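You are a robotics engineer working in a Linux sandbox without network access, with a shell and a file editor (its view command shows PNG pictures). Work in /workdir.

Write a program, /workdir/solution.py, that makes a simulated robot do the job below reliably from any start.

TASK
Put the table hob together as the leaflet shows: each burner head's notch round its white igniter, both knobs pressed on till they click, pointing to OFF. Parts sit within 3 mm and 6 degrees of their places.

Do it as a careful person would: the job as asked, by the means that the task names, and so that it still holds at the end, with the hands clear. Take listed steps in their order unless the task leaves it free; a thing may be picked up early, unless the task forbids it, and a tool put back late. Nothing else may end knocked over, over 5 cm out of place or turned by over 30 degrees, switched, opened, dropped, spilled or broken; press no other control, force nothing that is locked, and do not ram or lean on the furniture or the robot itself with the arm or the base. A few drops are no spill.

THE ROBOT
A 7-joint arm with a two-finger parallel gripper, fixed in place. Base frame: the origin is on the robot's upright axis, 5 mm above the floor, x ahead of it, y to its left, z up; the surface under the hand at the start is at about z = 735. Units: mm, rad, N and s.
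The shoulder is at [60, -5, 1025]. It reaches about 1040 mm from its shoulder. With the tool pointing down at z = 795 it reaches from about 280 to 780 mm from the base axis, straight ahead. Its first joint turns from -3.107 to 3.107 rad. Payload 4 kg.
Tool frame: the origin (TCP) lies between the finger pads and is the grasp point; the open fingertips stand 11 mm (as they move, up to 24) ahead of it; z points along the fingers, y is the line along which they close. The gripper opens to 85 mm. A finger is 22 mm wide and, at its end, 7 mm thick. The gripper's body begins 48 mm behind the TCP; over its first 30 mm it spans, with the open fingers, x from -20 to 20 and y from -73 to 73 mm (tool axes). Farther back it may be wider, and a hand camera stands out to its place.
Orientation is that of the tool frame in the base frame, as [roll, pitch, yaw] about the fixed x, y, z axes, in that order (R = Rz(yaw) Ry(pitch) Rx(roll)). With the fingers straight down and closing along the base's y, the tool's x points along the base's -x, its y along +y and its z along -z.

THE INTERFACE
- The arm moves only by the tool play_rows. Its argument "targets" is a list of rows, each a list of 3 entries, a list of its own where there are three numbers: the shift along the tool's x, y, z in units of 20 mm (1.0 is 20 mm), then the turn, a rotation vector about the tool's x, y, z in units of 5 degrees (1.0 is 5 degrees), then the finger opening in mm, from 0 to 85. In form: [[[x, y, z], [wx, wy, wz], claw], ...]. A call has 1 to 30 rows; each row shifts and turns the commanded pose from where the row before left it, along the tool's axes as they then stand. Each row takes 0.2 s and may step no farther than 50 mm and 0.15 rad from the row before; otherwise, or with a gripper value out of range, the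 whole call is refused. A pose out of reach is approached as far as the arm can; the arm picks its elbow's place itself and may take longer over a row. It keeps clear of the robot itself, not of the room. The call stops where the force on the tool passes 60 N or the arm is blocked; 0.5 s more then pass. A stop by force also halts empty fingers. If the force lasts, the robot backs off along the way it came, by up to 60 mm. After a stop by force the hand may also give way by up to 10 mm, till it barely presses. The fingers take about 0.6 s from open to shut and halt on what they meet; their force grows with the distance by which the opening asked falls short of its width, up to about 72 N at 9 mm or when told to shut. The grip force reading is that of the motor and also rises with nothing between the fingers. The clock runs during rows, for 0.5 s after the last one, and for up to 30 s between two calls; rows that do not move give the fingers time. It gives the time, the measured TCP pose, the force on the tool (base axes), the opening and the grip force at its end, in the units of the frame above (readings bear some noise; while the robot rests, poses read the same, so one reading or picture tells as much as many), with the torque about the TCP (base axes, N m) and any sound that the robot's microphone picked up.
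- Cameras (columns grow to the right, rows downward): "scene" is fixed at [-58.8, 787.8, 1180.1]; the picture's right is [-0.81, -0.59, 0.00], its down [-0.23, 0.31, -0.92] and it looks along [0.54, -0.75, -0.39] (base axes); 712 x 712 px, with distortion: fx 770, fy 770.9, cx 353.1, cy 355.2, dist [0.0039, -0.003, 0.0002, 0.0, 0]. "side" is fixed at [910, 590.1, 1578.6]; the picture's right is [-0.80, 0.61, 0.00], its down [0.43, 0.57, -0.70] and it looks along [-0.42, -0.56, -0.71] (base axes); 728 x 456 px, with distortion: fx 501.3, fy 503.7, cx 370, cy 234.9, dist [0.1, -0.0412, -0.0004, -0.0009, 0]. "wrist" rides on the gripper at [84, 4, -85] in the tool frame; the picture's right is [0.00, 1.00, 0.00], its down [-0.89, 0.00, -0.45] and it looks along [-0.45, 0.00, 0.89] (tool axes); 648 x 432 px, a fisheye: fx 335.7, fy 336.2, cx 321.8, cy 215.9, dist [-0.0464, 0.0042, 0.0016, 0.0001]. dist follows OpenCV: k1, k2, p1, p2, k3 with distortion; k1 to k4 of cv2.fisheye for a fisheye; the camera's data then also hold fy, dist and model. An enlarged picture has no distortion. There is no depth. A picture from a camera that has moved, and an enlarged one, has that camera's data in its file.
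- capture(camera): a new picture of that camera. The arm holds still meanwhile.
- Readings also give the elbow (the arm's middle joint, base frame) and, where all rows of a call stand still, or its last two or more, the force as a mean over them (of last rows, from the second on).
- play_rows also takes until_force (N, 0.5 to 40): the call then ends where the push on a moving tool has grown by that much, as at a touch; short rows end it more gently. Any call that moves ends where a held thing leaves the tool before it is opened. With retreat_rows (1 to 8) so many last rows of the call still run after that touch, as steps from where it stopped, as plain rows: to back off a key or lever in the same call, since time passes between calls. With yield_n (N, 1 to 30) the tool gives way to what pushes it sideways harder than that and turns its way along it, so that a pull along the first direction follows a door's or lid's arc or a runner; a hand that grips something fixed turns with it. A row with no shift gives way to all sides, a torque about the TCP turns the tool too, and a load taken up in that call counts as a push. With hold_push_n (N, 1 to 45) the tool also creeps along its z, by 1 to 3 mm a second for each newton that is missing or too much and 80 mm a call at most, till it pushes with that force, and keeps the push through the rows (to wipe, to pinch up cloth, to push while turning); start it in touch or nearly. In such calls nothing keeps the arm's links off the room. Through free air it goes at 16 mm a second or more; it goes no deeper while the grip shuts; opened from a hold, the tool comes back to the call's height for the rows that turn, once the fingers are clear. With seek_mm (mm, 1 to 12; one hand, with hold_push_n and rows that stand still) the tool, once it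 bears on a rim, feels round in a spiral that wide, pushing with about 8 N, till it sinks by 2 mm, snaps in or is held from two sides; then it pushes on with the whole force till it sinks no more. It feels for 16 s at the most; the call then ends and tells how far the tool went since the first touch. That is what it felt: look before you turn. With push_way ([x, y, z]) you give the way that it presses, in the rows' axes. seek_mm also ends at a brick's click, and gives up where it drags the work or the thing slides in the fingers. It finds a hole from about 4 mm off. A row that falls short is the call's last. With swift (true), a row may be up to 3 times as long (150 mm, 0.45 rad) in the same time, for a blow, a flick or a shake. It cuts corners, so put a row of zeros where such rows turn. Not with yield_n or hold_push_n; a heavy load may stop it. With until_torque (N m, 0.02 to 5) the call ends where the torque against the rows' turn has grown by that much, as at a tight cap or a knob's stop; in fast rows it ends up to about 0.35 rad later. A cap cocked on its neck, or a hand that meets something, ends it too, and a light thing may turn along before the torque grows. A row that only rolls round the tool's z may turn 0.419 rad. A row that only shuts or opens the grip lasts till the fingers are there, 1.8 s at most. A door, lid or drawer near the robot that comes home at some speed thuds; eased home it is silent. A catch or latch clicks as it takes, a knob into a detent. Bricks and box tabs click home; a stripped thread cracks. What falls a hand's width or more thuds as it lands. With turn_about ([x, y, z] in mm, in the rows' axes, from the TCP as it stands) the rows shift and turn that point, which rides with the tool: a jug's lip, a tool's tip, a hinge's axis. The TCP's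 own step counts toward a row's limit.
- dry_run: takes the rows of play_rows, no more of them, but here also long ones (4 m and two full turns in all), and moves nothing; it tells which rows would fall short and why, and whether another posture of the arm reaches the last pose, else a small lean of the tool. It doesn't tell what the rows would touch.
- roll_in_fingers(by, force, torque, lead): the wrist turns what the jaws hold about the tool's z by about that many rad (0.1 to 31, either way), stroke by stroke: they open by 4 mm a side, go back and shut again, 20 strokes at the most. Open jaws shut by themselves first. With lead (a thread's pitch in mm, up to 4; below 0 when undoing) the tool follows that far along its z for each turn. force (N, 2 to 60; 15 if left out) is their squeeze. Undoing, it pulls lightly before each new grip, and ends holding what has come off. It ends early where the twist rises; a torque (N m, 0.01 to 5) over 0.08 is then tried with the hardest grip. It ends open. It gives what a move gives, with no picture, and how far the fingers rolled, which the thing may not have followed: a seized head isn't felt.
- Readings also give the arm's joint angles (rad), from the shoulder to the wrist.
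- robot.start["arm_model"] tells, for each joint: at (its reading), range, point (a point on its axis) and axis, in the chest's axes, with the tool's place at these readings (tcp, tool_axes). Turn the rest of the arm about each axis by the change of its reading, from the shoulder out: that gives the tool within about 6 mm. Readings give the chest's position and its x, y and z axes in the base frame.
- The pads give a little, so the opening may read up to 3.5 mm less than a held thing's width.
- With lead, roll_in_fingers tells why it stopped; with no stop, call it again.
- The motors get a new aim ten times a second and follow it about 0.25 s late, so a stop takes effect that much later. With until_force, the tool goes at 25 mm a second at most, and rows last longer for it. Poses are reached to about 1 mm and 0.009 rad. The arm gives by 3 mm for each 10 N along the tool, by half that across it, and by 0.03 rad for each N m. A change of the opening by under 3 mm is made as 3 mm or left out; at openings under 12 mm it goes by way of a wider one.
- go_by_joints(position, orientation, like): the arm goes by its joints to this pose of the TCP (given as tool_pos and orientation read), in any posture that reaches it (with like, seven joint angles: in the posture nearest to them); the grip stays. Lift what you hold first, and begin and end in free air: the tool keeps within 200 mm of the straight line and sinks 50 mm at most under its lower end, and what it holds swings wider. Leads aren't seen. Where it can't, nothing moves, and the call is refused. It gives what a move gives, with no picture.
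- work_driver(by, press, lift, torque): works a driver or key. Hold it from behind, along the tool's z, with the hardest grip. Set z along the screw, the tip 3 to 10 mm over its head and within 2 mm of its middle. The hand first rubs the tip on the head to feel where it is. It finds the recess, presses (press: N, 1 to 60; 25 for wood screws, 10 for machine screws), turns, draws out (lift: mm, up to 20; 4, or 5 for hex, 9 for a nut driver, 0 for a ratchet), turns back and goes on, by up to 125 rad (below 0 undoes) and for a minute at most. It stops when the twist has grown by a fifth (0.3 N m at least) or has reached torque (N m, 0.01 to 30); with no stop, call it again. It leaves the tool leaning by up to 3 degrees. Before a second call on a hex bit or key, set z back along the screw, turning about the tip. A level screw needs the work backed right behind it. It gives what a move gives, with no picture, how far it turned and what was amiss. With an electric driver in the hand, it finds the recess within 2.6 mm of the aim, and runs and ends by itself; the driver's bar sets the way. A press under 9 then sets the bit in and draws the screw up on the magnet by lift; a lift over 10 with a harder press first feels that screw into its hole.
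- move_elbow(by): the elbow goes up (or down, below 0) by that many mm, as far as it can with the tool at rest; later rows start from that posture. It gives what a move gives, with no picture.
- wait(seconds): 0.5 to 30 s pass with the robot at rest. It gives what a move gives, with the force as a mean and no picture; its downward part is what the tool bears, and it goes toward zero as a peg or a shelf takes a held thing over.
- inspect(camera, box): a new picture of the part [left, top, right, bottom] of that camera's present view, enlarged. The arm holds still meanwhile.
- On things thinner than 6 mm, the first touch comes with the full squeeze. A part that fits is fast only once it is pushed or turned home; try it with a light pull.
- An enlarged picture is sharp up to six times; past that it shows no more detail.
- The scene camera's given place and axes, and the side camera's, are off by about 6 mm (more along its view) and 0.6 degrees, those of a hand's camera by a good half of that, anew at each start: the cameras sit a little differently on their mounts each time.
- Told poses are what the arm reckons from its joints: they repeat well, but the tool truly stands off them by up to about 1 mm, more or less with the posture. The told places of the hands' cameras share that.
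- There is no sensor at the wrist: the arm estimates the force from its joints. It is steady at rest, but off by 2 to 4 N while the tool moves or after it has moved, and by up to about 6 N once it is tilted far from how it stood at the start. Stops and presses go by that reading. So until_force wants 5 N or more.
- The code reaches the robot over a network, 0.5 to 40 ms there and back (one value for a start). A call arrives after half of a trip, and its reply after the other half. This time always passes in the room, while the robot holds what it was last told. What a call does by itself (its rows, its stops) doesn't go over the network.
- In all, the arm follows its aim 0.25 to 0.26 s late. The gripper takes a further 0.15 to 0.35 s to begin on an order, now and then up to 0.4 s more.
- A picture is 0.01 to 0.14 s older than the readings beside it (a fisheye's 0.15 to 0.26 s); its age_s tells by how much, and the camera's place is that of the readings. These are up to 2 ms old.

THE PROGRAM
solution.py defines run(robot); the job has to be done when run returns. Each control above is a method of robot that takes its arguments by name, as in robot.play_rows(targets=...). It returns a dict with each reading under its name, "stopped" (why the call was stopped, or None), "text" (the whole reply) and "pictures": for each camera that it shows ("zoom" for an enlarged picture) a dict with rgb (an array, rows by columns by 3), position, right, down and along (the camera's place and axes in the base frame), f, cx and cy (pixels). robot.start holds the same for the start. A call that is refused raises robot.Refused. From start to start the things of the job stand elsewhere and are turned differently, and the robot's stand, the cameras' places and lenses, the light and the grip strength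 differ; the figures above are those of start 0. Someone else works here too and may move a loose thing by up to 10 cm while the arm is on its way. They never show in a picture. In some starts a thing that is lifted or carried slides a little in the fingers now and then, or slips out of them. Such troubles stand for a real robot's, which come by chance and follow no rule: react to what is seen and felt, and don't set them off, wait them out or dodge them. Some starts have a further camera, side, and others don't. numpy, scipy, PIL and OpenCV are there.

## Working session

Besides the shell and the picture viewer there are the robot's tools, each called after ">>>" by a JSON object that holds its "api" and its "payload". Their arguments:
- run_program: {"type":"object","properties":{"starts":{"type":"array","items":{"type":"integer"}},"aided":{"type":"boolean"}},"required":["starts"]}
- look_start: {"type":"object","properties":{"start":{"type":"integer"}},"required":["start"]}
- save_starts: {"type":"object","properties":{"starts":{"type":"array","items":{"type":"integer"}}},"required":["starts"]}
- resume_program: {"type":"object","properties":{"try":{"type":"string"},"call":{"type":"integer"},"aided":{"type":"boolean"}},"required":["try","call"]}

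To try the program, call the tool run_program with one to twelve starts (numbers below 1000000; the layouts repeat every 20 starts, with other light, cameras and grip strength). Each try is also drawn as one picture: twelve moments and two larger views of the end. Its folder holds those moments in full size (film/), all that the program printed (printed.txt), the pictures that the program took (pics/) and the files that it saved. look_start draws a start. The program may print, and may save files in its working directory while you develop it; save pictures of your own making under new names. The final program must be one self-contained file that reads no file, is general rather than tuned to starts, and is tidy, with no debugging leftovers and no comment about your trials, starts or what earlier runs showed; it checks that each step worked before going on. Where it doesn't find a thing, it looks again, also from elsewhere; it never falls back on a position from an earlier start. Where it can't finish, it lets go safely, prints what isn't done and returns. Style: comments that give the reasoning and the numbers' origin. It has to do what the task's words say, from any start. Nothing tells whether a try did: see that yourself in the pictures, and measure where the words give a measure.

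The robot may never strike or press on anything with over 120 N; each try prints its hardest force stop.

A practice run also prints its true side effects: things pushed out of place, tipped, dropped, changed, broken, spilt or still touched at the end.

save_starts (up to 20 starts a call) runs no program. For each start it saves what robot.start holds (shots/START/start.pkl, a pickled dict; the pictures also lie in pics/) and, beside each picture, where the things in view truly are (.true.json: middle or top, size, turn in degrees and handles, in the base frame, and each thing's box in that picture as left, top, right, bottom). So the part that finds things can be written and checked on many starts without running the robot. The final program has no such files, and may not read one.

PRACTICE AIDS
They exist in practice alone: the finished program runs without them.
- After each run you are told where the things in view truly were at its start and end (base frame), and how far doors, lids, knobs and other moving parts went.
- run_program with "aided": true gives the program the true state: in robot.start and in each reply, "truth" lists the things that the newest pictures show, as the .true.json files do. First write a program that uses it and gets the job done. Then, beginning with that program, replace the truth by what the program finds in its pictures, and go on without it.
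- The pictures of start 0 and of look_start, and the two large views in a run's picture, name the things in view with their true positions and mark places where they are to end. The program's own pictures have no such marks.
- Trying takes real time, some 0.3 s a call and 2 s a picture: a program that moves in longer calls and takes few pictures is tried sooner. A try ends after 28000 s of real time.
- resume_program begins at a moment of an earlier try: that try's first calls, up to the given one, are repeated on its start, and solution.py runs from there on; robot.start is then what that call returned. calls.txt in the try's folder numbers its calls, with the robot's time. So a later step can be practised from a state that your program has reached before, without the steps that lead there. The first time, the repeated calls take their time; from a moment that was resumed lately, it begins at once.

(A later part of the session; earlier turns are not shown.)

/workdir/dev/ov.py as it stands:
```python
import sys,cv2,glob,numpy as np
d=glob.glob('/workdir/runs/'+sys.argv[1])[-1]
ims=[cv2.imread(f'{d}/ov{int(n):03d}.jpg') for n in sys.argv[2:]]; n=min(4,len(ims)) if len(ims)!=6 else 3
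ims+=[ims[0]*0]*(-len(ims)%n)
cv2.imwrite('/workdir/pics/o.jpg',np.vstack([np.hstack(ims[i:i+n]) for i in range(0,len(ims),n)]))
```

```bash
cd /workdir/runs; ls | tail -8; grep -n '' 016_start17/log.txt | awk -F: '{print}' | grep -n -m1 'seat was not found'; N=$(grep -n -m1 'seat was not found' 016_start17/log.txt | cut -d: -f1); sed -n "$((N-50)),$((N+5))p" 016_start17/log.txt | cut -c1-190
```

```text
015_start38
015_start7
016_start10
016_start11
016_start12
016_start13
016_start17
016_start6
187:187:!! large burner head: the seat was not found
  see[pick] ov34 v75 a=0.85 large burner head [294.7 416.2 818.6] y-39 t22.8 | err [-0.3  0.2  0.6] y-39.0 t23
  see[pick] ov35 v76 a=0.81 large burner head [294.7 416.2 818.6] y-39 t22.8 | err [-0.3  0.2  0.6] y-39.0 t23
    #359 play_rows {'until_force': 15} z=854.4 F=[1.7, 0.2, 2.9] w=67.2 g=0.0  
    #361 play_rows {'until_force': 10} z=830.7 F=[1.0, -0.2, 4.1] w=67.2 g=0.1  
    #363 play_rows {} z=832.0 F=[0.9, 1.9, 5.2] w=55.9 g=42.0  
!! large burner head: the grip is 55.9 mm wide, not 53.5
    #365 play_rows {} z=831.0 F=[1.9, 1.1, 3.0] w=70.0 g=0.0  
  see[follow_hob] ov36 v77 a=0.52 table hob [368.7 328.3 804.8] y-46 t0.1 | err [11.7 12.3 27.8] y-46.0 t0
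  hob moved True [0.4 0.  0.  0.  0.  0. ]
  HUNT v78 call 372 t=941 [291.3 421.5 832. ]
  STRAY large burner head [293.4 414.8 818.5] y-34 t23.4 | err [-0.6  0.8  0.5] y-34.0 t23 TRUE [([294.0, 414.0, 818.0], 23)]
  see[hunt] ov37 v85 a=0.85 large burner head [293.5 414.7 818.9] y-34 t23.4 | err [-0.5  0.7  0.9] y-34.0 t23
  FOUND large burner head [293.5 414.7 818.9] y-34 t23.4 | err [-0.5  0.7  0.9] y-34.0 t23 hobxyz [-120.6    6.4   26. ]
  add large burner head [293.5 414.7 818.9] y-34 t23.4 | err [-0.5  0.7  0.9] y-34.0 t23
== large burner head call 412 t=1092
  see[locate] ov38 v87 a=0.85 large burner head [293.4 414.5 818.5] y-34 t23.4 | err [-0.6  0.5  0.5] y-34.0 t23
  add large burner head [293.4 414.5 818.5] y-34 t23.4 | err [-0.6  0.5  0.5] y-34.0 t23
  plan w54 pitch 6 roll 2.0 2.3 strain 0.2 0.4 crowd 10.0 0.7
    #419 play_rows {} z=922.6 F=[1.0, 0.9, 2.8] w=67.2 g=0.0  
    #423 play_rows {'until_force': 15} z=862.2 F=[0.2, -0.3, 2.4] w=67.2 g=0.2  
  see[pick] ov39 v87 a=0.83 large burner head [293.3 414.4 819.1] y-34 t23.2 | err [-0.7  0.4  1.1] y-34.0 t23
  see[pick] ov40 v88 a=0.79 large burner head [293.3 414.4 819.1] y-34 t23.2 | err [-0.7  0.4  1.1] y-34.0 t23
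    #426 play_rows {'until_force': 15} z=855.1 F=[0.2, 0.6, 1.9] w=67.2 g=0.1  
    #428 play_rows {'until_force': 10} z=830.4 F=[1.7, 0.9, 3.0] w=67.2 g=0.1  
    #430 play_rows {'until_force': 10} z=831.0 F=[1.3, 0.3, 2.1] w=67.2 g=0.1  
    #432 play_rows {} z=831.5 F=[0.1, 3.1, 2.5] w=54.1 g=38.6  
  see[in_hand] ov41 v89 a=0.77 large burner head [294.8 413.2 842.7] y-34 t22.5 | err [-0.2  0.2  0.7] y-34.0 t23
  slid(part frame) [ 0.9 -0.5 -0.7  0.4  0.8  0.7]
  see[in_hand] ov42 v90 a=0.79 large burner head [310.1 388.  872. ] y-46 t0.1 | err [0.1 0.  1. ] y-46.0 t0
  slid(part frame) [ 0.1  0.2 -0.1  0.   0.1  0. ]
  see[follow_hob] ov43 v92 a=0.30 table hob [369.  328.2 804.8] y-46 t0.1 | err [12.  12.2 27.8] y-46.0 t0
  hob moved False [-0.  0.  0.  0.  0.  0.]
  see[follow_hob] ov44 v93 a=0.45 table hob [368.6 328.5 804.8] y-46 t0.1 | err [11.6 12.5 27.8] y-46.0 t0
  hob moved True [-0.2  0.1 -0.   0.   0.   0. ]
  see[in_hand] ov45 v94 a=0.79 large burner head [310.6 388.  873.1] y-46 t0.3 | err [-0.4  0.   0.1] y-46.0 t0
  slid(part frame) [-0.1 -0.1 -0.4 -0.  -0.1  0.1]
  see[follow_hob] ov46 v96 a=0.31 table hob [368.8 328.1 804.8] y-46 t0.1 | err [11.8 12.1 27.8] y-46.0 t0
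  hob moved False [-0.  0. -0.  0.  0.  0.]
    #455 play_rows twist [0.339, 0.586, -1.045, 1.979, 0.639, 0.949, 1.658] [239.7, 321.1, 888.1]
    #456 play_rows twist [0.353, 0.182, -0.552, 1.766, 0.101, 1.223, -0.103] [301.5, 259.5, 1022.7]
  see[follow_hob] ov47 v97 a=0.44 table hob [368.7 328.4 804.8] y-46 t0.1 | err [11.7 12.4 27.8] y-46.0 t0
  hob moved True [ 0.1 -0.  -0.   0.   0.   0. ]
    #461 play_rows twist [0.377, 0.805, -1.079, 1.674, 0.773, 1.147, 1.702] [309.4, 389.6, 886.5]
  see[in_hand] ov48 v98 a=0.78 large burner head [311.5 388.5 873.8] y-46 t0.5 | err [-0.5  0.5 -0.2] y-46.0 t0
  slid(part frame) [-0.  -0.1  0.1 -0.2  0.  -0.1]
  see[follow_hob] ov49 v100 a=0.31 table hob [368.9 328.3 804.8] y-46 t0.1 | err [11.9 12.3 27.8] y-46.0 t0
  hob moved False [-0.  0. -0.  0.  0.  0.]
    #468 play_rows twist [0.248, 0.194, -0.675, 1.763, 0.127, 1.23, -0.138] [301.4, 258.4, 1024.6]
  see[follow_hob] ov50 v101 a=0.44 table hob [368.6 328.6 804.8] y-46 t0.1 | err [11.6 12.6 27.8] y-46.0 t0
  hob moved True [-0.2  0.1 -0.   0.   0.   0. ]
!! large burner head: the seat was not found
    #473 play_rows twist [0.436, 0.935, -1.189, 1.628, 0.911, 1.234, 1.791] [289.4, 419.9, 869.9]
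    #474 play_rows twist [0.812, 0.941, -0.948, 1.48, 0.995, 1.536, 1.616] [291.4, 418.6, 870.0]
    #475 play_rows {'until_force': 15} z=856.1 F=[0.5, 0.7, 1.6] w=54.1 g=39.0  
    #477 play_rows {'until_force': 9} z=831.8 F=[1.6, 0.7, 6.4] w=54.1 g=38.3  
    #478 wait {'seconds': 0.9} z=831.7 F=[1.9, 1.3, 7.1] w=54.1 g=37.7  
```

```bash
cd /workdir/dev; python3 ov.py 016_start17 36 43 44 42 30 31; grep -n 'follow_hob' ../runs/016_start17/log.txt | cut -c1-70 | head -24; cat p2_kit.py
```

```text
25:  see[follow_hob] ov3 v23 a=0.53 table hob [368.6 328.7 804.8] y-46
50:  see[follow_hob] ov10 v38 a=0.58 table hob [369.  329.1 804.8] y-4
74:  see[follow_hob] ov17 v44 a=0.59 table hob [368.6 328.7 804.8] y-4
96:  see[follow_hob] ov24 v59 a=0.58 table hob [368.7 327.9 804.8] y-4
125:  see[follow_hob] ov31 v65 a=0.54 table hob [368.4 328.6 804.8] y-
144:  see[follow_hob] ov36 v77 a=0.52 table hob [368.7 328.3 804.8] y-
167:  see[follow_hob] ov43 v92 a=0.30 table hob [369.  328.2 804.8] y-
169:  see[follow_hob] ov44 v93 a=0.45 table hob [368.6 328.5 804.8] y-
173:  see[follow_hob] ov46 v96 a=0.31 table hob [368.8 328.1 804.8] y-
177:  see[follow_hob] ov47 v97 a=0.44 table hob [368.7 328.4 804.8] y-
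182:  see[follow_hob] ov49 v100 a=0.31 table hob [368.9 328.3 804.8] y
185:  see[follow_hob] ov50 v101 a=0.44 table hob [368.6 328.6 804.8] y
197:  see[follow_hob] ov51 v102 a=0.54 table hob [368.6 328.7 804.8] y
222:  see[follow_hob] ov58 v117 a=0.30 table hob [369.  328.1 804.8] y
224:  see[follow_hob] ov59 v118 a=0.44 table hob [368.8 328.4 804.8] y
228:  see[follow_hob] ov61 v121 a=0.29 table hob [368.6 328.  804.8] y
232:  see[follow_hob] ov62 v122 a=0.44 table hob [368.6 328.5 804.8] y
237:  see[follow_hob] ov64 v125 a=0.30 table hob [368.9 328.3 804.8] y
240:  see[follow_hob] ov65 v126 a=0.45 table hob [369.  328.5 804.8] y
251:  see[follow_hob] ov66 v127 a=0.55 table hob [368.7 328.5 804.8] y
275:  see[follow_hob] ov73 v142 a=0.32 table hob [368.9 328.2 804.8] y
277:  see[follow_hob] ov74 v143 a=0.43 table hob [368.7 328.4 804.8] y
281:  see[follow_hob] ov76 v146 a=0.30 table hob [368.6 328.  804.8] y
285:  see[follow_hob] ov77 v147 a=0.43 table hob [368.6 328.6 804.8] y
from p1_shape import *
#<<<


# ---------------------------------------------------------------------------
# The kit. Sizes are measured from close-up pictures and hold for a hob that is
# 360 mm long; the kit's actual scale is measured on the hob.
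# The hob's frame lies on its top between the burners, x to the right and y to
# the back. A part's frame lies in its underside, its notch or mark toward y.
# ---------------------------------------------------------------------------

HOB_HEIGHT = 58.0
HOB_MIDDLE = (0, -40, 0)    # of its burners and spindles
BURNER_X = 88.0
SPINDLE_X, SPINDLE_Y = 40.0, -111.0
BOARD = 8.0     # thickness of the boards on which most parts lie


def hob_shape(with_body):
    shape = Shape(2.5)
    for side, igniter in ((-1, 25.2), (1, 19.2)):
        x = side * BURNER_X
        shape.lathe([(0, 0), (31, 0), (31, 6), (29, 8), (9, 8), (9, 21.2), (7.2, 23), (0, 23)], x)
        shape.lathe([(0, 8), (2.45, 8), (2.45, 21.7, 0.8), (0, 21.7)], x, igniter)
        shape.lathe([(0, 0), (7.9, 0), (7.9, 3, 0.6), (3, 3), (3, 15), (2, 16), (0, 16)],
                    side * SPINDLE_X, SPINDLE_Y)
    if with_body:
        shape.step = 8.0
        shape.box((-179, -137.5, -50), (179, 82, 0), 5.0)
    return shape


def dish_shape():
    shape = Shape(3.5)
    shape.lathe([(31.9, 0), (62, 1.9), (62, 14.3), (59.4, 14.3), (59.1, 4.1), (31.9, 2.2), (31.9, 0)])
    return shape


def head_shape(radius):
    shape = Shape(2.0, 2 * np.pi)
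    shape.lathe([(9.5, 0), (radius + 0.7, 0), (radius + 0.7, 12), (radius, 12.7), (radius, 19.5),
                 (13.9, 19.5), (13.9, 24.5), (12.4, 26), (9.5, 26), (9.5, 0)])
    x, y = shape.edges[:, :2].T
    shape.edges = shape.edges[(np.abs(x) > 4.75) | (y < radius - 6)]
    shape.bore(10.2)
    shape.step = 0.7    # densely, since the notch alone tells the head's turn
    notch = [(-4.75, radius - 0.5), (-4.75, radius - 6), (4.75, radius - 6), (4.75, radius - 0.5)]
    shape.outline([(*corner, 19.5) for corner in notch])
    shape.outline([(*corner, 0) for corner in notch], -UP)
    shape.step = 1.5
    for side in (-1, 1):
        shape.line((side * 4.75, radius + 0.25, 0), (side * 4.75, radius + 0.25, 12), (0, 1, 0), (0, 1, 0))
    return shape


def cap_shape(radius):
    shape = Shape(1.5, black=True)
    shape.lathe([(0, 0), (radius, 0), (radius, 8.7), (0, 11.5)])
    shape.bore(15.1)
    return shape


def support_shape():
    shape = Shape(3.5, np.pi / 2, black=True)
    shape.lathe([(64.2, 0), (71.2, 0), (71.2, 11, 0.1), (64.2, 11, 0.1), (64.2, 0), (71.2, 0)])
    for quarter in range(4):
        diagonal = spin((quarter + 0.5) * np.pi / 2)
        shape.box((24.2, -3.7, 45.5), (71.5, 3.7, 57), 1.5, diagonal)
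        shape.box((64.4, -3.7, 11), (71.5, 3.7, 47), 1.5, diagonal)
    return shape


def knob_shape():
    shape = Shape(1.5, 2 * np.pi, black=True)
    shape.lathe([(0, 0), (17, 0), (17, 14, 0.6), (0, 14)])
    shape.bore(3.7)
    shape.box((-5.9, -16.5, 10), (5.9, 16.5, 24.9), 3.4)
    shape.step = 0.7    # densely, since the white mark alone tells the ridge's ends apart
    mark = [(x, y, 24.9) for x, y in ((-1.6, 0.8), (1.6, 0.8), (1.6, 14.3), (-1.6, 14.3))]
    shape.outline(mark + mark[:1])
    return shape


HOB = hob_shape(True)
FITTINGS = hob_shape(False)     # for fine fits: the body's rounded edges show too vaguely
DISH, SUPPORT, KNOB = dish_shape(), support_shape(), knob_shape()
LARGE_HEAD, SMALL_HEAD = head_shape(27.5), head_shape(21.5)
LARGE_CAP, SMALL_CAP = cap_shape(29.0), cap_shape(23.0)

# entry: how far over its seat a part first meets its guide.
# guide: the seat of the part that centres it, if the hob itself doesn't.
Seat = namedtuple("Seat", "name shape place entry guide")


def leaflet_steps():
    """The seats in the leaflet's order: dishes, heads, caps, pan supports, knobs."""
    sides = []
    for side, way, size, head, cap in (("left", -1, "large", LARGE_HEAD, LARGE_CAP),
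                                       ("right", 1, "small", SMALL_HEAD, SMALL_CAP)):
        x = way * BURNER_X
        dish = Seat(f"{side} drip dish", DISH, (x, 0, 0), 23, None)
        head = Seat(f"{size} burner head", head, (x, 0, 8), 15, None)
        sides.append([dish, head, Seat(f"{size} burner cap", cap, (x, 0, 27.5), 6.5, head),
                      Seat(f"{side} pan support", SUPPORT, (x, 0, 0), 14, dish),
                      Seat(f"{side} knob", KNOB, (way * SPINDLE_X, SPINDLE_Y, 3), 13, None)])
    return [seat for pair in zip(*sides) for seat in pair]


SEATS = leaflet_steps()

# tips: where the fingertips' middle goes; yaw: the hand's camera side; cost: against its use.
Grip = namedtuple("Grip", "tips yaw width cost")


def grips_of(shape):
    """The ways to take a part, in its own frame."""
    quarter = np.pi / 2
    all_round = np.arange(24) * np.pi / 12
    if shape is DISH:       # wider than the hand opens, so by its wall
        return [Grip(apply(spin(yaw), (60.5, 0, 5)), yaw + side, 5, 0)
                for yaw in all_round for side in (-quarter, quarter)]
    if shape is SUPPORT:    # by an arm's inner end, near the centre of weight and over the cap
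        return [Grip(apply(spin(yaw), (37, 0, 42)), yaw + side, 7.4, cost)
                for yaw in all_round[3::6] for side, cost in ((np.pi, 0), (0, 1))]
    if shape is KNOB:       # best by its ridge: that squares it, and the tips bear on its body
        return ([Grip(UP * 15, yaw, 12, 0) for yaw in (-quarter, quarter)]
                + [Grip(UP * 6, yaw, 34, 3) for yaw in all_round])
    if shape in (LARGE_CAP, SMALL_CAP):     # only 6 mm of rim hold, so the tips press on the ground
        return [Grip(UP * -1.2, yaw, 2 * shape.radius, 0) for yaw in all_round]
    # A head: no finger may cover the notch, and the camera should see it.
    return [Grip(UP * 4, yaw, 2 * shape.radius, 0.5 - 0.5 * np.sin(yaw))
            for yaw in all_round if abs(np.sin(yaw)) > 0.7]


PITCHES = np.arange(-0.7, 1.21, 0.1)    # beyond these, the camera or the palm touches the table


def takes_of(part):
    """Tool poses and grip widths for a part that has fallen over."""
    axis, across, thick = part.T[:3, 2], 2 * part.radius, part.shape.height * part.scale
    facing = np.arctan2(axis[1], axis[0])
    pivot = part.to_base(0.3 * part.shape.height * UP)      # about the middle of its round side
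    for twelfth, pitch, roll, aside in product(range(12), PITCHES, (0, -0.3, 0.3, -0.6, 0.6), (0, -6, 6)):
        T = pose(pivot, roll * axis) @ hand_down(facing + twelfth * np.pi / 6, pitch)
        if abs(T[:3, 1] @ axis) < 0.15:
            yield T @ pose((aside, 0, 5 - fingertip(across))), across
    # Held by its faces it can't be turned up, but it can be fetched out of a corner.
    on_edge = spin(facing, part.middle) @ pose(turn=(0, tilt_of(part.T) - np.pi / 2, 0))
    for yaw, pitch in product((-np.pi / 2, np.pi / 2), PITCHES):
        yield on_edge @ hand_down(yaw, pitch) @ pose(-UP * fingertip(thick)), thick
```

View /workdir/pics/o.jpg

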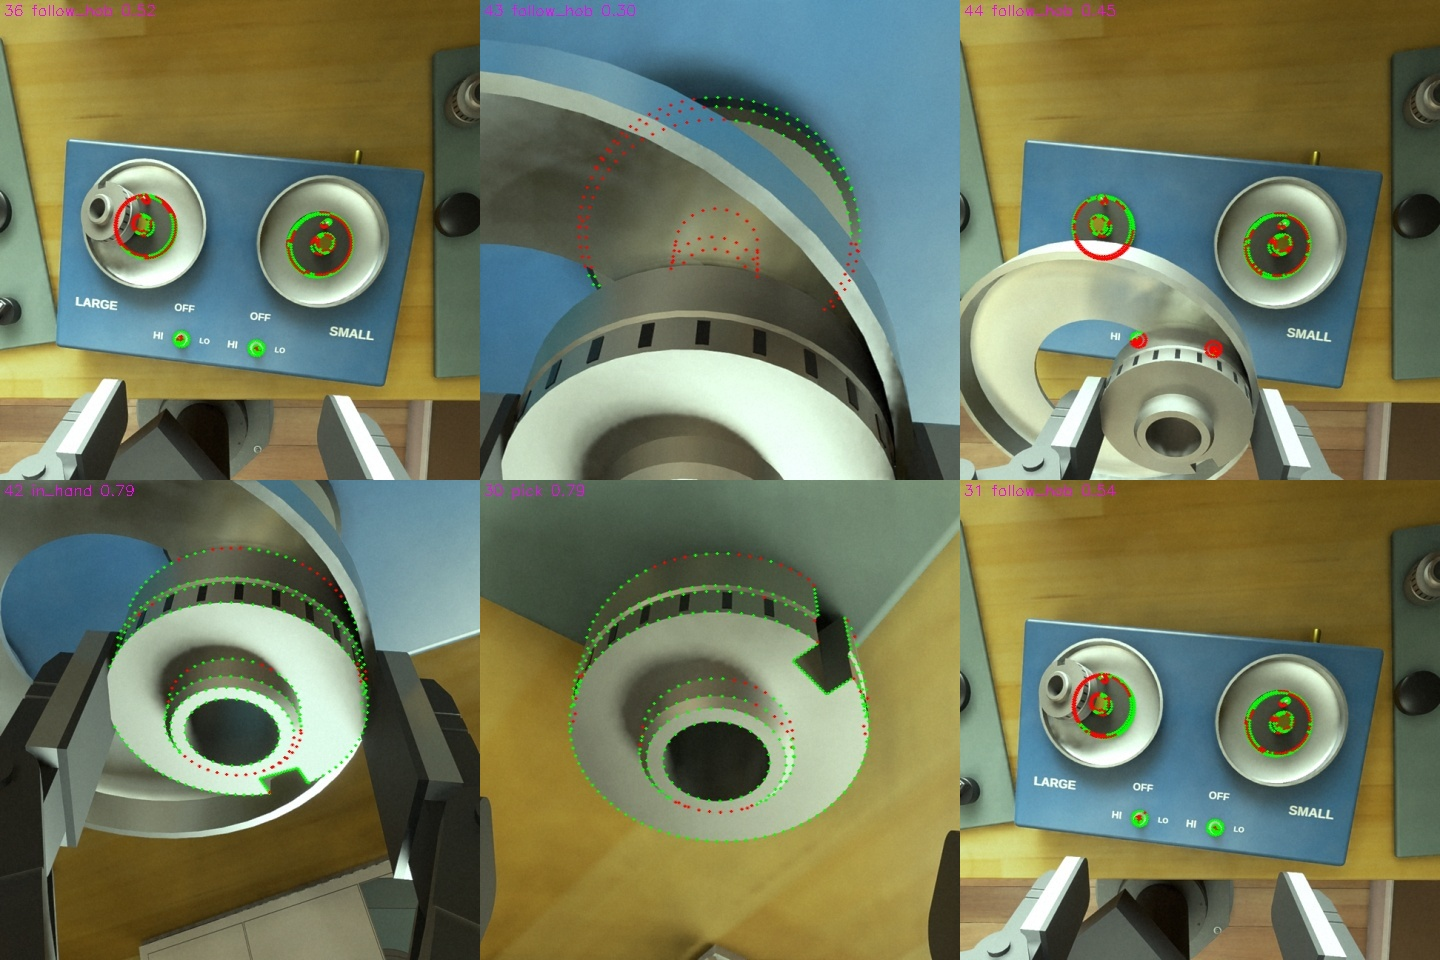

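```bash
cd /workdir/dev; cat p1_shape.py | sed -n 1,210p; python3 rep.py 016 | awk '/start11/,/start12/' | tail -40
```

```text
from p0_math import *
#<<<


# ---------------------------------------------------------------------------
# Shapes: the edges that a thing shows and the solids with which it hides others
# ---------------------------------------------------------------------------

class Shape:
    """Edge samples (place, tangent, the two faces' normals, rounding) and solids."""

    def __init__(self, step, period=0.0, black=False):
        self.step = step    # spacing of the samples
        self.period = period    # the turn after which it looks the same; 0 if it is round
        self.black = black      # darker than whatever lies behind it
        self.edges = np.zeros((0, 13))
        self.tubes = []     # (x, y, inner radius, outer radius, bottom, top)
        self.boxes = []     # (pose of the middle, half sizes)
        self.rings = []     # (radius, height) of the round edges

    @property
    def radius(self):
        return max(r for r, _ in self.rings)

    @property
    def height(self):
        return max([z for _, z in self.rings] + [T[2, 3] + half[2] for T, half in self.boxes])

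    @property
    def tumbles(self):
        """Whether it is small enough to turn over in a fall, and for the hand to span it."""
        return self.radius < 40

    def count(self, length):
        return max(2, int(length / self.step))

    def add(self, places, tangent, face_a, face_b, rounding):
        columns = np.broadcast_arrays(places, tangent, face_a, face_b)
        rows = np.column_stack([*columns, np.full(len(places), rounding)])
        self.edges = np.vstack([self.edges, rows])

    def line(self, a, b, face_a=UP, face_b=UP, rounding=0.0):
        a, b = np.array(a, float), np.array(b, float)
        n = self.count(norm(b - a))
        self.add(a + np.outer((np.arange(n) + 0.5) / n, b - a), unit(b - a), face_a, face_b, rounding)

    def outline(self, corners, face=UP):
        for a, b in zip(corners, corners[1:]):
            self.line(a, b, face, face)

    def bore(self, radius):
        """The mouth of a hole in the underside."""
        turns = np.linspace(0, 2 * np.pi, max(9, self.count(np.pi * radius)))
        self.outline([apply(spin(turn), (radius, 0, 0)) for turn in turns], -UP)

    def box(self, low, high, rounding=0.0, at=np.eye(4)):
        half = (np.array(high) - low) / 2
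        T = at @ pose(low + half)
        self.boxes.append((T, half))
        axes, core = T[:3, :3].T, half - rounding
        for i, j, k in ((0, 1, 2), (1, 2, 0), (2, 0, 1)):
            for a, b in ((1, 1), (1, -1), (-1, 1), (-1, -1)):
                middle = T[:3, 3] + a * core[j] * axes[j] + b * core[k] * axes[k]
                self.line(middle - core[i] * axes[i], middle + core[i] * axes[i],
                          a * axes[j], b * axes[k], rounding)

    def lathe(self, profile, x=0.0, y=0.0):
        """A turned body; the profile (r, z[, rounding]) runs out, up and in again."""
        rz = np.array([p[:2] for p in profile], float)
        faces = unit(np.diff(rz, axis=0)[:, ::-1] * [1, -1])
        self.rings.extend(rz[1:-1])
        for corner, a, b in zip(profile[1:-1], faces, faces[1:]):
            rounding = corner[2] if len(corner) > 2 else 0.0
            r, z = corner[:2] - rounding * (a + b) / (1 + a @ b)
            t = np.linspace(0, 2 * np.pi, max(12, self.count(2 * np.pi * r)), endpoint=False)
            out = np.column_stack([np.cos(t), np.sin(t), 0 * t])
            self.add(out * r + [x, y, z], np.cross(UP, out),
                     a[0] * out + a[1] * UP, b[0] * out + b[1] * UP, rounding)
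        walls = [(a, b) for a, b in zip(rz, rz[1:]) if a[1] != b[1]]
        for a, b in walls:
            if a[0] == b[0] and b[1] > a[1]:
                # A cylinder's sides are four upright edges, rounded by its whole radius.
                for quarter in range(4):
                    axes = spin(quarter * np.pi / 2 + 0.1)[:3, :3].T
                    self.line((x, y, a[1]), (x, y, b[1]), axes[0], axes[1], a[0])
        levels = np.unique(rz[:, 1])
        for bottom, top in zip(levels, levels[1:]):
            z = (bottom + top) / 2
            radii = sorted(a[0] + (b[0] - a[0]) * (z - a[1]) / (b[1] - a[1])
                           for a, b in walls if (a[1] - z) * (b[1] - z) < 0)
            self.tubes.append((x, y, radii[0] if len(radii) > 1 else -9.0, radii[-1], bottom, top))

    def hides(self, points, eye, grow):
        """Which points' lines of sight pass through the solids, grown by a margin."""
        sight = eye - points + 1e-6
        hidden = np.zeros(len(points), bool)
        for T, half in self.boxes:
            p, d = (points - T[:3, 3]) @ T[:3, :3], sight @ T[:3, :3]
            a, b = (-half - grow - p) / d, (half + grow - p) / d
            enter, leave = np.minimum(a, b).max(1), np.maximum(a, b).min(1)
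            hidden |= np.maximum(enter, 0) < np.minimum(leave, 1)
        flat = dot(sight[:, :2], sight[:, :2])
        for x, y, inner, outer, bottom, top in self.tubes:
            if top - bottom + 2 * grow <= 0:
                continue
            ends = (np.array([[bottom - grow], [top + grow]]) - points[:, 2]) / sight[:, 2]
            enter, leave = np.maximum(ends.min(0), 0), np.minimum(ends.max(0), 1)
            p = points[:, :2] - (x, y)
            along = dot(p, sight[:, :2])
            t = np.array([np.clip(-along / flat, enter, leave), enter, leave])
            r = np.sqrt(np.abs(dot(p, p) + 2 * along * t + flat * t * t))
            hidden |= (enter < leave) & (r[0] < outer + grow) & (r.max(0) > inner - grow)
        return hidden

    def seen_from(self, eye):
        """The outlines and sharp creases that face the eye: places, outward ways, is outline."""
        place, tangent, a, b, rounding = np.split(self.edges, [3, 6, 9, 12], axis=1)
        sight = unit(eye - place)
        sees_a, sees_b = dot(a, sight) > 0, dot(b, sight) > 0
        shown = (sees_a != sees_b) | (sees_a & (rounding[:, 0] == 0))
        out = unit(np.cross(tangent, sight))
        out[dot(out, a + b) < 0] *= -1
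        place = place + rounding * out
        # The solids have sharp corners, which stand 0.42 radii proud of a rounded edge.
        proud = place + 0.42 * np.minimum(rounding, 4) * out
        shown[shown] = ~self.hides(proud[shown], eye, -0.35)
        return place[shown], out[shown], (sees_a != sees_b)[shown]

    def distance(self, points):
        """From each point to the nearest solid."""
        gaps = [norm(np.maximum(np.abs((points - T[:3, 3]) @ T[:3, :3]) - half, 0), axis=1)
                for T, half in self.boxes]
        for x, y, inner, outer, bottom, top in self.tubes:
            r, z = norm(points[:, :2] - (x, y), axis=1), points[:, 2]
            gaps.append(np.hypot(r - np.clip(r, inner, outer), z - np.clip(z, bottom, top)))
        return np.min(gaps, axis=0)


class Thing:
    """A shape at a pose, enlarged by a scale."""

    def __init__(self, shape, T, scale=1.0):
        self.shape, self.T, self.scale = shape, T, scale

    @property
    def place(self):
        return self.T[:3, 3]

    @property
    def radius(self):
        return self.shape.radius * self.scale

    @property
    def middle(self):
        return self.to_base(UP * self.shape.height / 2)

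    @property
    def points(self):
        return self.to_base(self.shape.edges[:, :3])

    def to_base(self, points):
        return apply(self.T, np.asarray(points, float) * self.scale)

    def to_own(self, points):
        return (points - self.place) @ self.T[:3, :3] / self.scale

    def at(self, T):
        return Thing(self.shape, T, self.scale)

    def changed(self, by):
        """Shifted (0:3) and turned (3:6) in its own axes, and enlarged (6)."""
        return Thing(self.shape, self.T @ pose(by[:3], by[3:6]), self.scale * (1 + by[6]))

    def hides(self, points, eye, grow):
        return self.shape.hides(self.to_own(points), self.to_own(eye), grow)

    def distance(self, points):
        return self.shape.distance(self.to_own(points)) * self.scale


def fingertip(width):
    """How far the tips stand ahead of the TCP: 11 mm open, 24 mm shut, on 57.5 mm links."""
    return np.sqrt(57.5 ** 2 - (width / 2 - 5.5) ** 2) - 33.0


@lru_cache(maxsize=None)
def hand_shape(width):
    """Pads, fingers, links and palm of the gripper, in the tool frame."""
    shape, y, tip = Shape(7.0), width / 2, fingertip(width)
    link = pose((0, 12.7, -76.6), (-np.arcsin((y - 5.5) / 57.5), 0, 0))
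    for side in (np.eye(4), spin(np.pi)):
        shape.box((-11, y, tip - 37.3), (11, y + 7, tip), at=side)
        shape.box((-8, y + 6, tip - 40), (8, y + 13, tip - 6), at=side)
        shape.box((-14, y + 1, tip - 50), (14, y + 30, tip - 31), at=side)
        shape.box((-20, -6, 0), (20, 30, 57.5), at=side @ link)
    shape.box((-38, -62, -140), (38, 62, -68))
    return shape


def open_pads():
    """The open pads' sharp edges: their tips are rounded off, and their backs are covered."""
    shape = Shape(1.0)
    for side in (np.eye(4), spin(np.pi)):
        shape.box((-11, 42.55, -26.3), (11, 49.05, 11), at=side)
    x, y, z = shape.edges[:, :3].T
    shape.edges = shape.edges[(z < 6) & ((x > 10.9) | (np.abs(y) < 42.6))]
    return shape


OPEN_PADS = open_pads()
    250   FOUND small burner head [ 531.6 -155.   751.9] y-173 t0.3 | err [-0.4  0.   0.9] y-173.0 t0 hobxyz [271.5 -41.1 -36.5]
    294 !! large burner cap: HARNESS -185
    297   HUNT v135 call 766 t=2168 [383.3 239.9 855. ]
    300   FOUND large burner cap [365.6 273.4 745.9] y115 t179.6 | err [-0.4 -0.6  1.9] y130.0 t180 hobxyz [-225.5    0.9  -42.9]
    301   TURN w53 t=2267 pitch -40 63 tilt 77 strain 0.0 1.1 crowd 3.6 0.0 [1.2 0.9 0.  1.8 0.7 1.  0.5] [-0.2  1.3  0.   1.1  1.   
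    313   HUNT v143 call 831 t=2309 [ 528.7 -334.1  772.7]
    317   FOUND large burner cap [ 529.2 -325.1  743.4] y-0 t0.3 | err [ 0.2  0.9 -0.6] y64.0 t0 hobxyz [ 436.4 -125.3  -45.8]
    362 !! small burner cap: HARNESS 189
    365   HUNT v164 call 957 t=2522 [529.1 -70.8 860.4]
    369   FOUND small burner cap [535.5 -83.1 740.4] y115 t171.9 | err [-0.5  0.9  1.4] y-154.0 t172 hobxyz [203.3  -3.4 -48.8]
    370   TURN w42 t=2594 pitch -40 63 tilt 69 strain 0.0 1.1 crowd 0.0 0.3 [-0.5  1.2  0.   1.1 -0.4  1.5 -0.5] [-0.2  1.3  0.   1.1
    380   HUNT v172 call 1019 t=2633 [ 531.3 -332.1  766.9]
    384   FOUND small burner cap [ 530.6 -332.7  743.5] y0 t0.5 | err [-0.4  0.3 -0.5] y150.0 t0 hobxyz [ 444.4 -127.3  -45.6]
    428 !! left pan support: HARNESS -193
    431   HUNT v193 call 1145 t=2821 [343.1 259.1 923.6]
    439   STRAY None TRUE [([407.0, 268.0, 794.0], 30), ([752.0, -250.0, 763.0], 5)]
    440   STRAY None TRUE [([407.0, 268.0, 794.0], 30), ([752.0, -250.0, 763.0], 5)]
    443   FOUND pan support [406.4 268.1 794.7] y126 t30.1 | err [-0.6  0.1  0.7] y-54.0 t30 hobxyz [-201.    38.5   10.1]
    485 !! right pan support: HARNESS 226
    488   HUNT v222 call 1311 t=3176 [ 531.5 -139.2  940.6]
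    489   STRAY None TRUE [([421.0, 159.0, 811.0], 0), ([539.0, -98.0, 794.0], 30)]
    492   FOUND pan support [538.8 -98.4 794.4] y-64 t30.4 | err [-0.2 -0.4  0.4] y26.0 t30 hobxyz [219.7  -7.2   9.8]
    536 !! left knob: HARNESS -185
    539   HUNT v247 call 1449 t=3434 [293.7 197.1 896.6]
    543   FOUND hob knob [274.9 240.3 743.3] y-41 t179.9 | err [-0.1 -0.7  0.3] y139.0 t180 hobxyz [-236.5 -102.7  -45.8]
    544   TURN w31 t=3624 pitch -40 69 tilt 71 strain 0.0 3.1 crowd 0.0 6.0 [0.9 1.  0.  1.5 0.  1.3 0. ] [-0.8  1.3  0.   1.2 -1.6  
    555   HUNT v255 call 1508 t=3662 [ 732.9 -259.2  765.1]
    562 !! left knob: the stray part was not found
    604 !! right knob: the part was not found
    607   HUNT v325 call 1872 t=4596 [209.8 218.1 731.6]
    616 !! right knob: the stray part was not found
    627 !! right knob: the part was not found
    630   HUNT v391 call 2206 t=5514 [182.2 330.1 731.9]
    631   STRAY None TRUE [([759.0, -244.0, 754.0], 87), ([348.0, 75.0, 799.0], 0)]
    637 !! right knob: the stray part was not found
    639 !! right knob: the part was not found
    642   HUNT v438 call 2441 t=6238 [182.2 330.1 731.9]
    666 !! right knob: the stray part was not found
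    667 !! Stopped, as the right knob could not be fitted. Not fitted: right knob.
## 016_start12 ['end 5917 n 9 seat max 1.1 low [1.5, 2.0, 1.7] crowd 8.0 tw 12 loca 0.39@104 pick 0.58@92 foll 0.46@108 hunt 0.33@136 in_h 0.65@113 mark 0.56@103
```

```bash
cd /workdir/dev; sed -n 544,567p ../runs/016_start11/log.txt | cut -c1-200; python3 rep.py 016 | awk '/start12/,/start13/' | cut -c1-130| grep -v 'HUNT\|FOUND\|STRAY'; grep -n 'seated.*small burner head' -B14 ../runs/016_start12/log.txt | cut -c1-170
```

```text
  FOUND hob knob [274.9 240.3 743.3] y-41 t179.9 | err [-0.1 -0.7  0.3] y139.0 t180 hobxyz [-236.5 -102.7  -45.8]
  TURN w31 t=3624 pitch -40 69 tilt 71 strain 0.0 3.1 crowd 0.0 6.0 [0.9 1.  0.  1.5 0.  1.3 0. ] [-0.8  1.3  0.   1.2 -1.6  1.1  2.5]
    #1492 play_rows {} z=926.1 F=[0.9, 0.6, -0.9] w=45.3 g=0.1  
    #1496 play_rows {'until_force': 15} z=803.9 F=[3.3, 0.4, -0.4] w=45.3 g=0.0  
    #1497 play_rows {'until_force': 10} z=762.4 F=[0.7, -3.0, 0.7] w=45.3 g=0.0 stopped in row 16: the force on the tool changed by as much as was asked; the commanded pose now lies on the row's line,
      TEXT []
    #1498 play_rows {} z=763.9 F=[1.1, -3.0, 4.3] w=29.2 g=19.3  
    #1504 play_rows {'until_force': 15} z=790.7 F=[1.6, 1.4, 0.5] w=29.2 g=19.4  
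    #1505 play_rows {'until_force': 9} z=765.1 F=[-1.6, 3.2, 6.3] w=29.2 g=19.1  
    #1506 wait {'seconds': 0.9} z=765.1 F=[-1.0, 3.1, 6.3] w=29.2 g=19.3  
  lowered [ 3.7  0.5 -1.5  0.2  0.2 -0.1]
    #1507 play_rows {} z=765.1 F=[1.1, 2.5, -0.3] w=43.2 g=0.0  
  HUNT v255 call 1508 t=3662 [ 732.9 -259.2  765.1]
  STRAY hob knob [809.9 -55.3 772.3] y88 t115.7 | err [ 50.9 188.7  18.3] y121.0 t87 TRUE [([759.0, -244.0, 754.0], 87), ([434.0, -212.0, 751.0], 0)]
  see[hunt] ov125 v262 a=0.45 hob knob [813.7 -56.9 766.9] y80 t100.4 | err [ 54.7 187.1  12.9] y121.0 t87
  STRAY hob knob [450.3  13.2 829.3] y14 t124.0 | err [ 16.3 225.2  78.3] y97.0 t0 TRUE [([759.0, -244.0, 754.0], 87), ([434.0, -212.0, 751.0], 0)]
  STRAY hob knob [552.6   8.1 805.3] y54 t90.8 | err [118.6 220.1  54.3] y97.0 t0 TRUE [([759.0, -244.0, 754.0], 87), ([434.0, -212.0, 751.0], 0)]
  STRAY hob knob [369.  182.1 821.2] y40 t61.9 | err [-65.  394.1  70.2] y97.0 t0 TRUE [([759.0, -244.0, 754.0], 87), ([434.0, -212.0, 751.0], 0)]
  STRAY hob knob [456.3 170.  814.1] y32 t45.9 | err [ 22.3 382.   63.1] y97.0 t0 TRUE [([759.0, -244.0, 754.0], 87), ([434.0, -212.0, 751.0], 0)]
!! left knob: the stray part was not found
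== left knob call 1707 t=4356
  see[locate] ov126 v296 a=0.87 hob knob [ 434.1 -211.7  750.7] y96 t0.4 | err [ 0.1  0.3 -0.3] y97.0 t0
  add hob knob [ 434.1 -211.7  750.7] y96 t0.4 | err [ 0.1  0.3 -0.3] y97.0 t0
  plan w11 pitch 6 roll -2.3 0.2 strain 1.0 0.0 crowd 0.0 0.0
## 016_start12 ['end 5917 n 9 seat max 1.1 low [1.5, 2.0, 1.7] crowd 8.0 tw 12 loca 0.39@104 pick 0.58@92 foll 0.46@108 hunt 0.33@
    27 !! left drip dish: HARNESS -153
    84 !! right drip dish: HARNESS 216
    138 !! large burner head: HARNESS -200
    192 !! small burner head: HARNESS 188
    244 !! large burner cap: HARNESS -199
    252   TURN w54 t=1551 pitch -40 69 tilt 71 strain 0.0 2.1 crowd 0.0 1.4 [1.5 1.1 0.  1.2 0.2 1.5 0.3] [ 1.1  1.2  0.   1.5 -1.
    264 !! standing a part up: the grip is 46.4 mm wide, not 53.7
    273   TURN w54 t=1729 pitch -40 69 tilt 71 strain 0.0 2.1 crowd 0.4 1.4 [1.7 1.  0.  1.6 0.6 1.1 0.4] [ 1.1  1.2  0.   1.5 -1.
    334 !! small burner cap: HARNESS 188
    342   TURN w43 t=2079 pitch -34 69 tilt 64 strain 0.0 2.1 crowd 0.4 1.1 [ 0.1  1.1  0.   1.3 -0.6  1.2 -0.8] [ 1.1  1.2  0.   
    354 !! standing a part up: the grip is 34.8 mm wide, not 42.6
    366   TURN w43 t=2225 pitch -32 69 tilt 66 strain 0.0 2.1 crowd 0.9 1.3 [ 0.3  1.3  0.   0.7 -0.3  1.7 -0.7] [ 1.1  1.2  0.   
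    389 !! small burner cap: the part is no longer where it was
    435 !! left pan support: HARNESS -207
    484 !! right pan support: HARNESS 181
    541 !! left knob: HARNESS -186
    587 !! right knob: the part was not found
    602 !! right knob: the stray part was not found
    604 !! right knob: the part was not found
    621 !! right knob: the stray part was not found
    625 !! right knob: the part was not found
    636 !! right knob: the stray part was not found
    637 !! Stopped, as the right knob could not be fitted. Not fitted: right knob.
## 016_start13 ['end 3919 n 14 seat max 1.5 low [2.4, 2.0, 2.3, 2.1, 2.0, 1.8] crowd 5.9 tw 20 loca 0.3@0 pick 0.6@102 foll 0.5@4 
216-  slid(part frame) [-0.4 -0.5  0.1  0.   0.1  0.3]
217-  see[in_hand] ov50 v99 a=0.85 small burner head [450.4 275.  870.1] y-26 t0.1 | err [-0.6 -0.   0.1] y-26.0 t0
218-  slid(part frame) [ 0.   0.5  0.   0.   0.  -0. ]
219-  see[follow_hob] ov51 v101 a=0.67 table hob [377.7 310.1 802.6] y-26 t0.1 | err [ 6.7 15.1 27.6] y-27.0 t0
220-  hob moved True [ 0.6 -0.3  0.  -0.  -0.  -0. ]
221-  goal shift [-0.1 -0. ]
222-    #551 play_rows {'until_force': 15} z=849.1 F=[0.6, 1.1, 2.7] w=40.8 g=82.3  
223-  see[in_hand] ov52 v102 a=0.83 small burner head [450.4 274.2 834.2] y-26 t0.1 | err [-0.6  0.2  0.2] y-26.0 t0
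224-  slid(part frame) [ 0.2 -0.3 -0.3 -0.  -0.  -0. ]
225-    #558 play_rows {'until_force': 9} z=826.8 F=[3.0, 1.5, 0.2] w=40.8 g=82.0  
226-  lowered [-0.   0.4 -0.1  0.   0.1 -0.1]
227-    #560 play_rows {} z=826.8 F=[3.1, 1.4, 0.5] w=55.2 g=0.1  
228-  see[mark_fitted] ov53 v103 a=0.85 small burner head [450.6 273.7 811.4] y-26 t0.1 | err [-0.4 -0.3  0.4] y-26.0 t0
229-  see[mark_fitted] ov54 v103 a=0.85 small burner head [450.6 273.7 811.4] y-26 t0.1 | err [-0.4 -0.3  0.4] y-26.0 t0
230:  seated True small burner head [-0.  -0.1  0.1 -0.  -0.   0.1]
```

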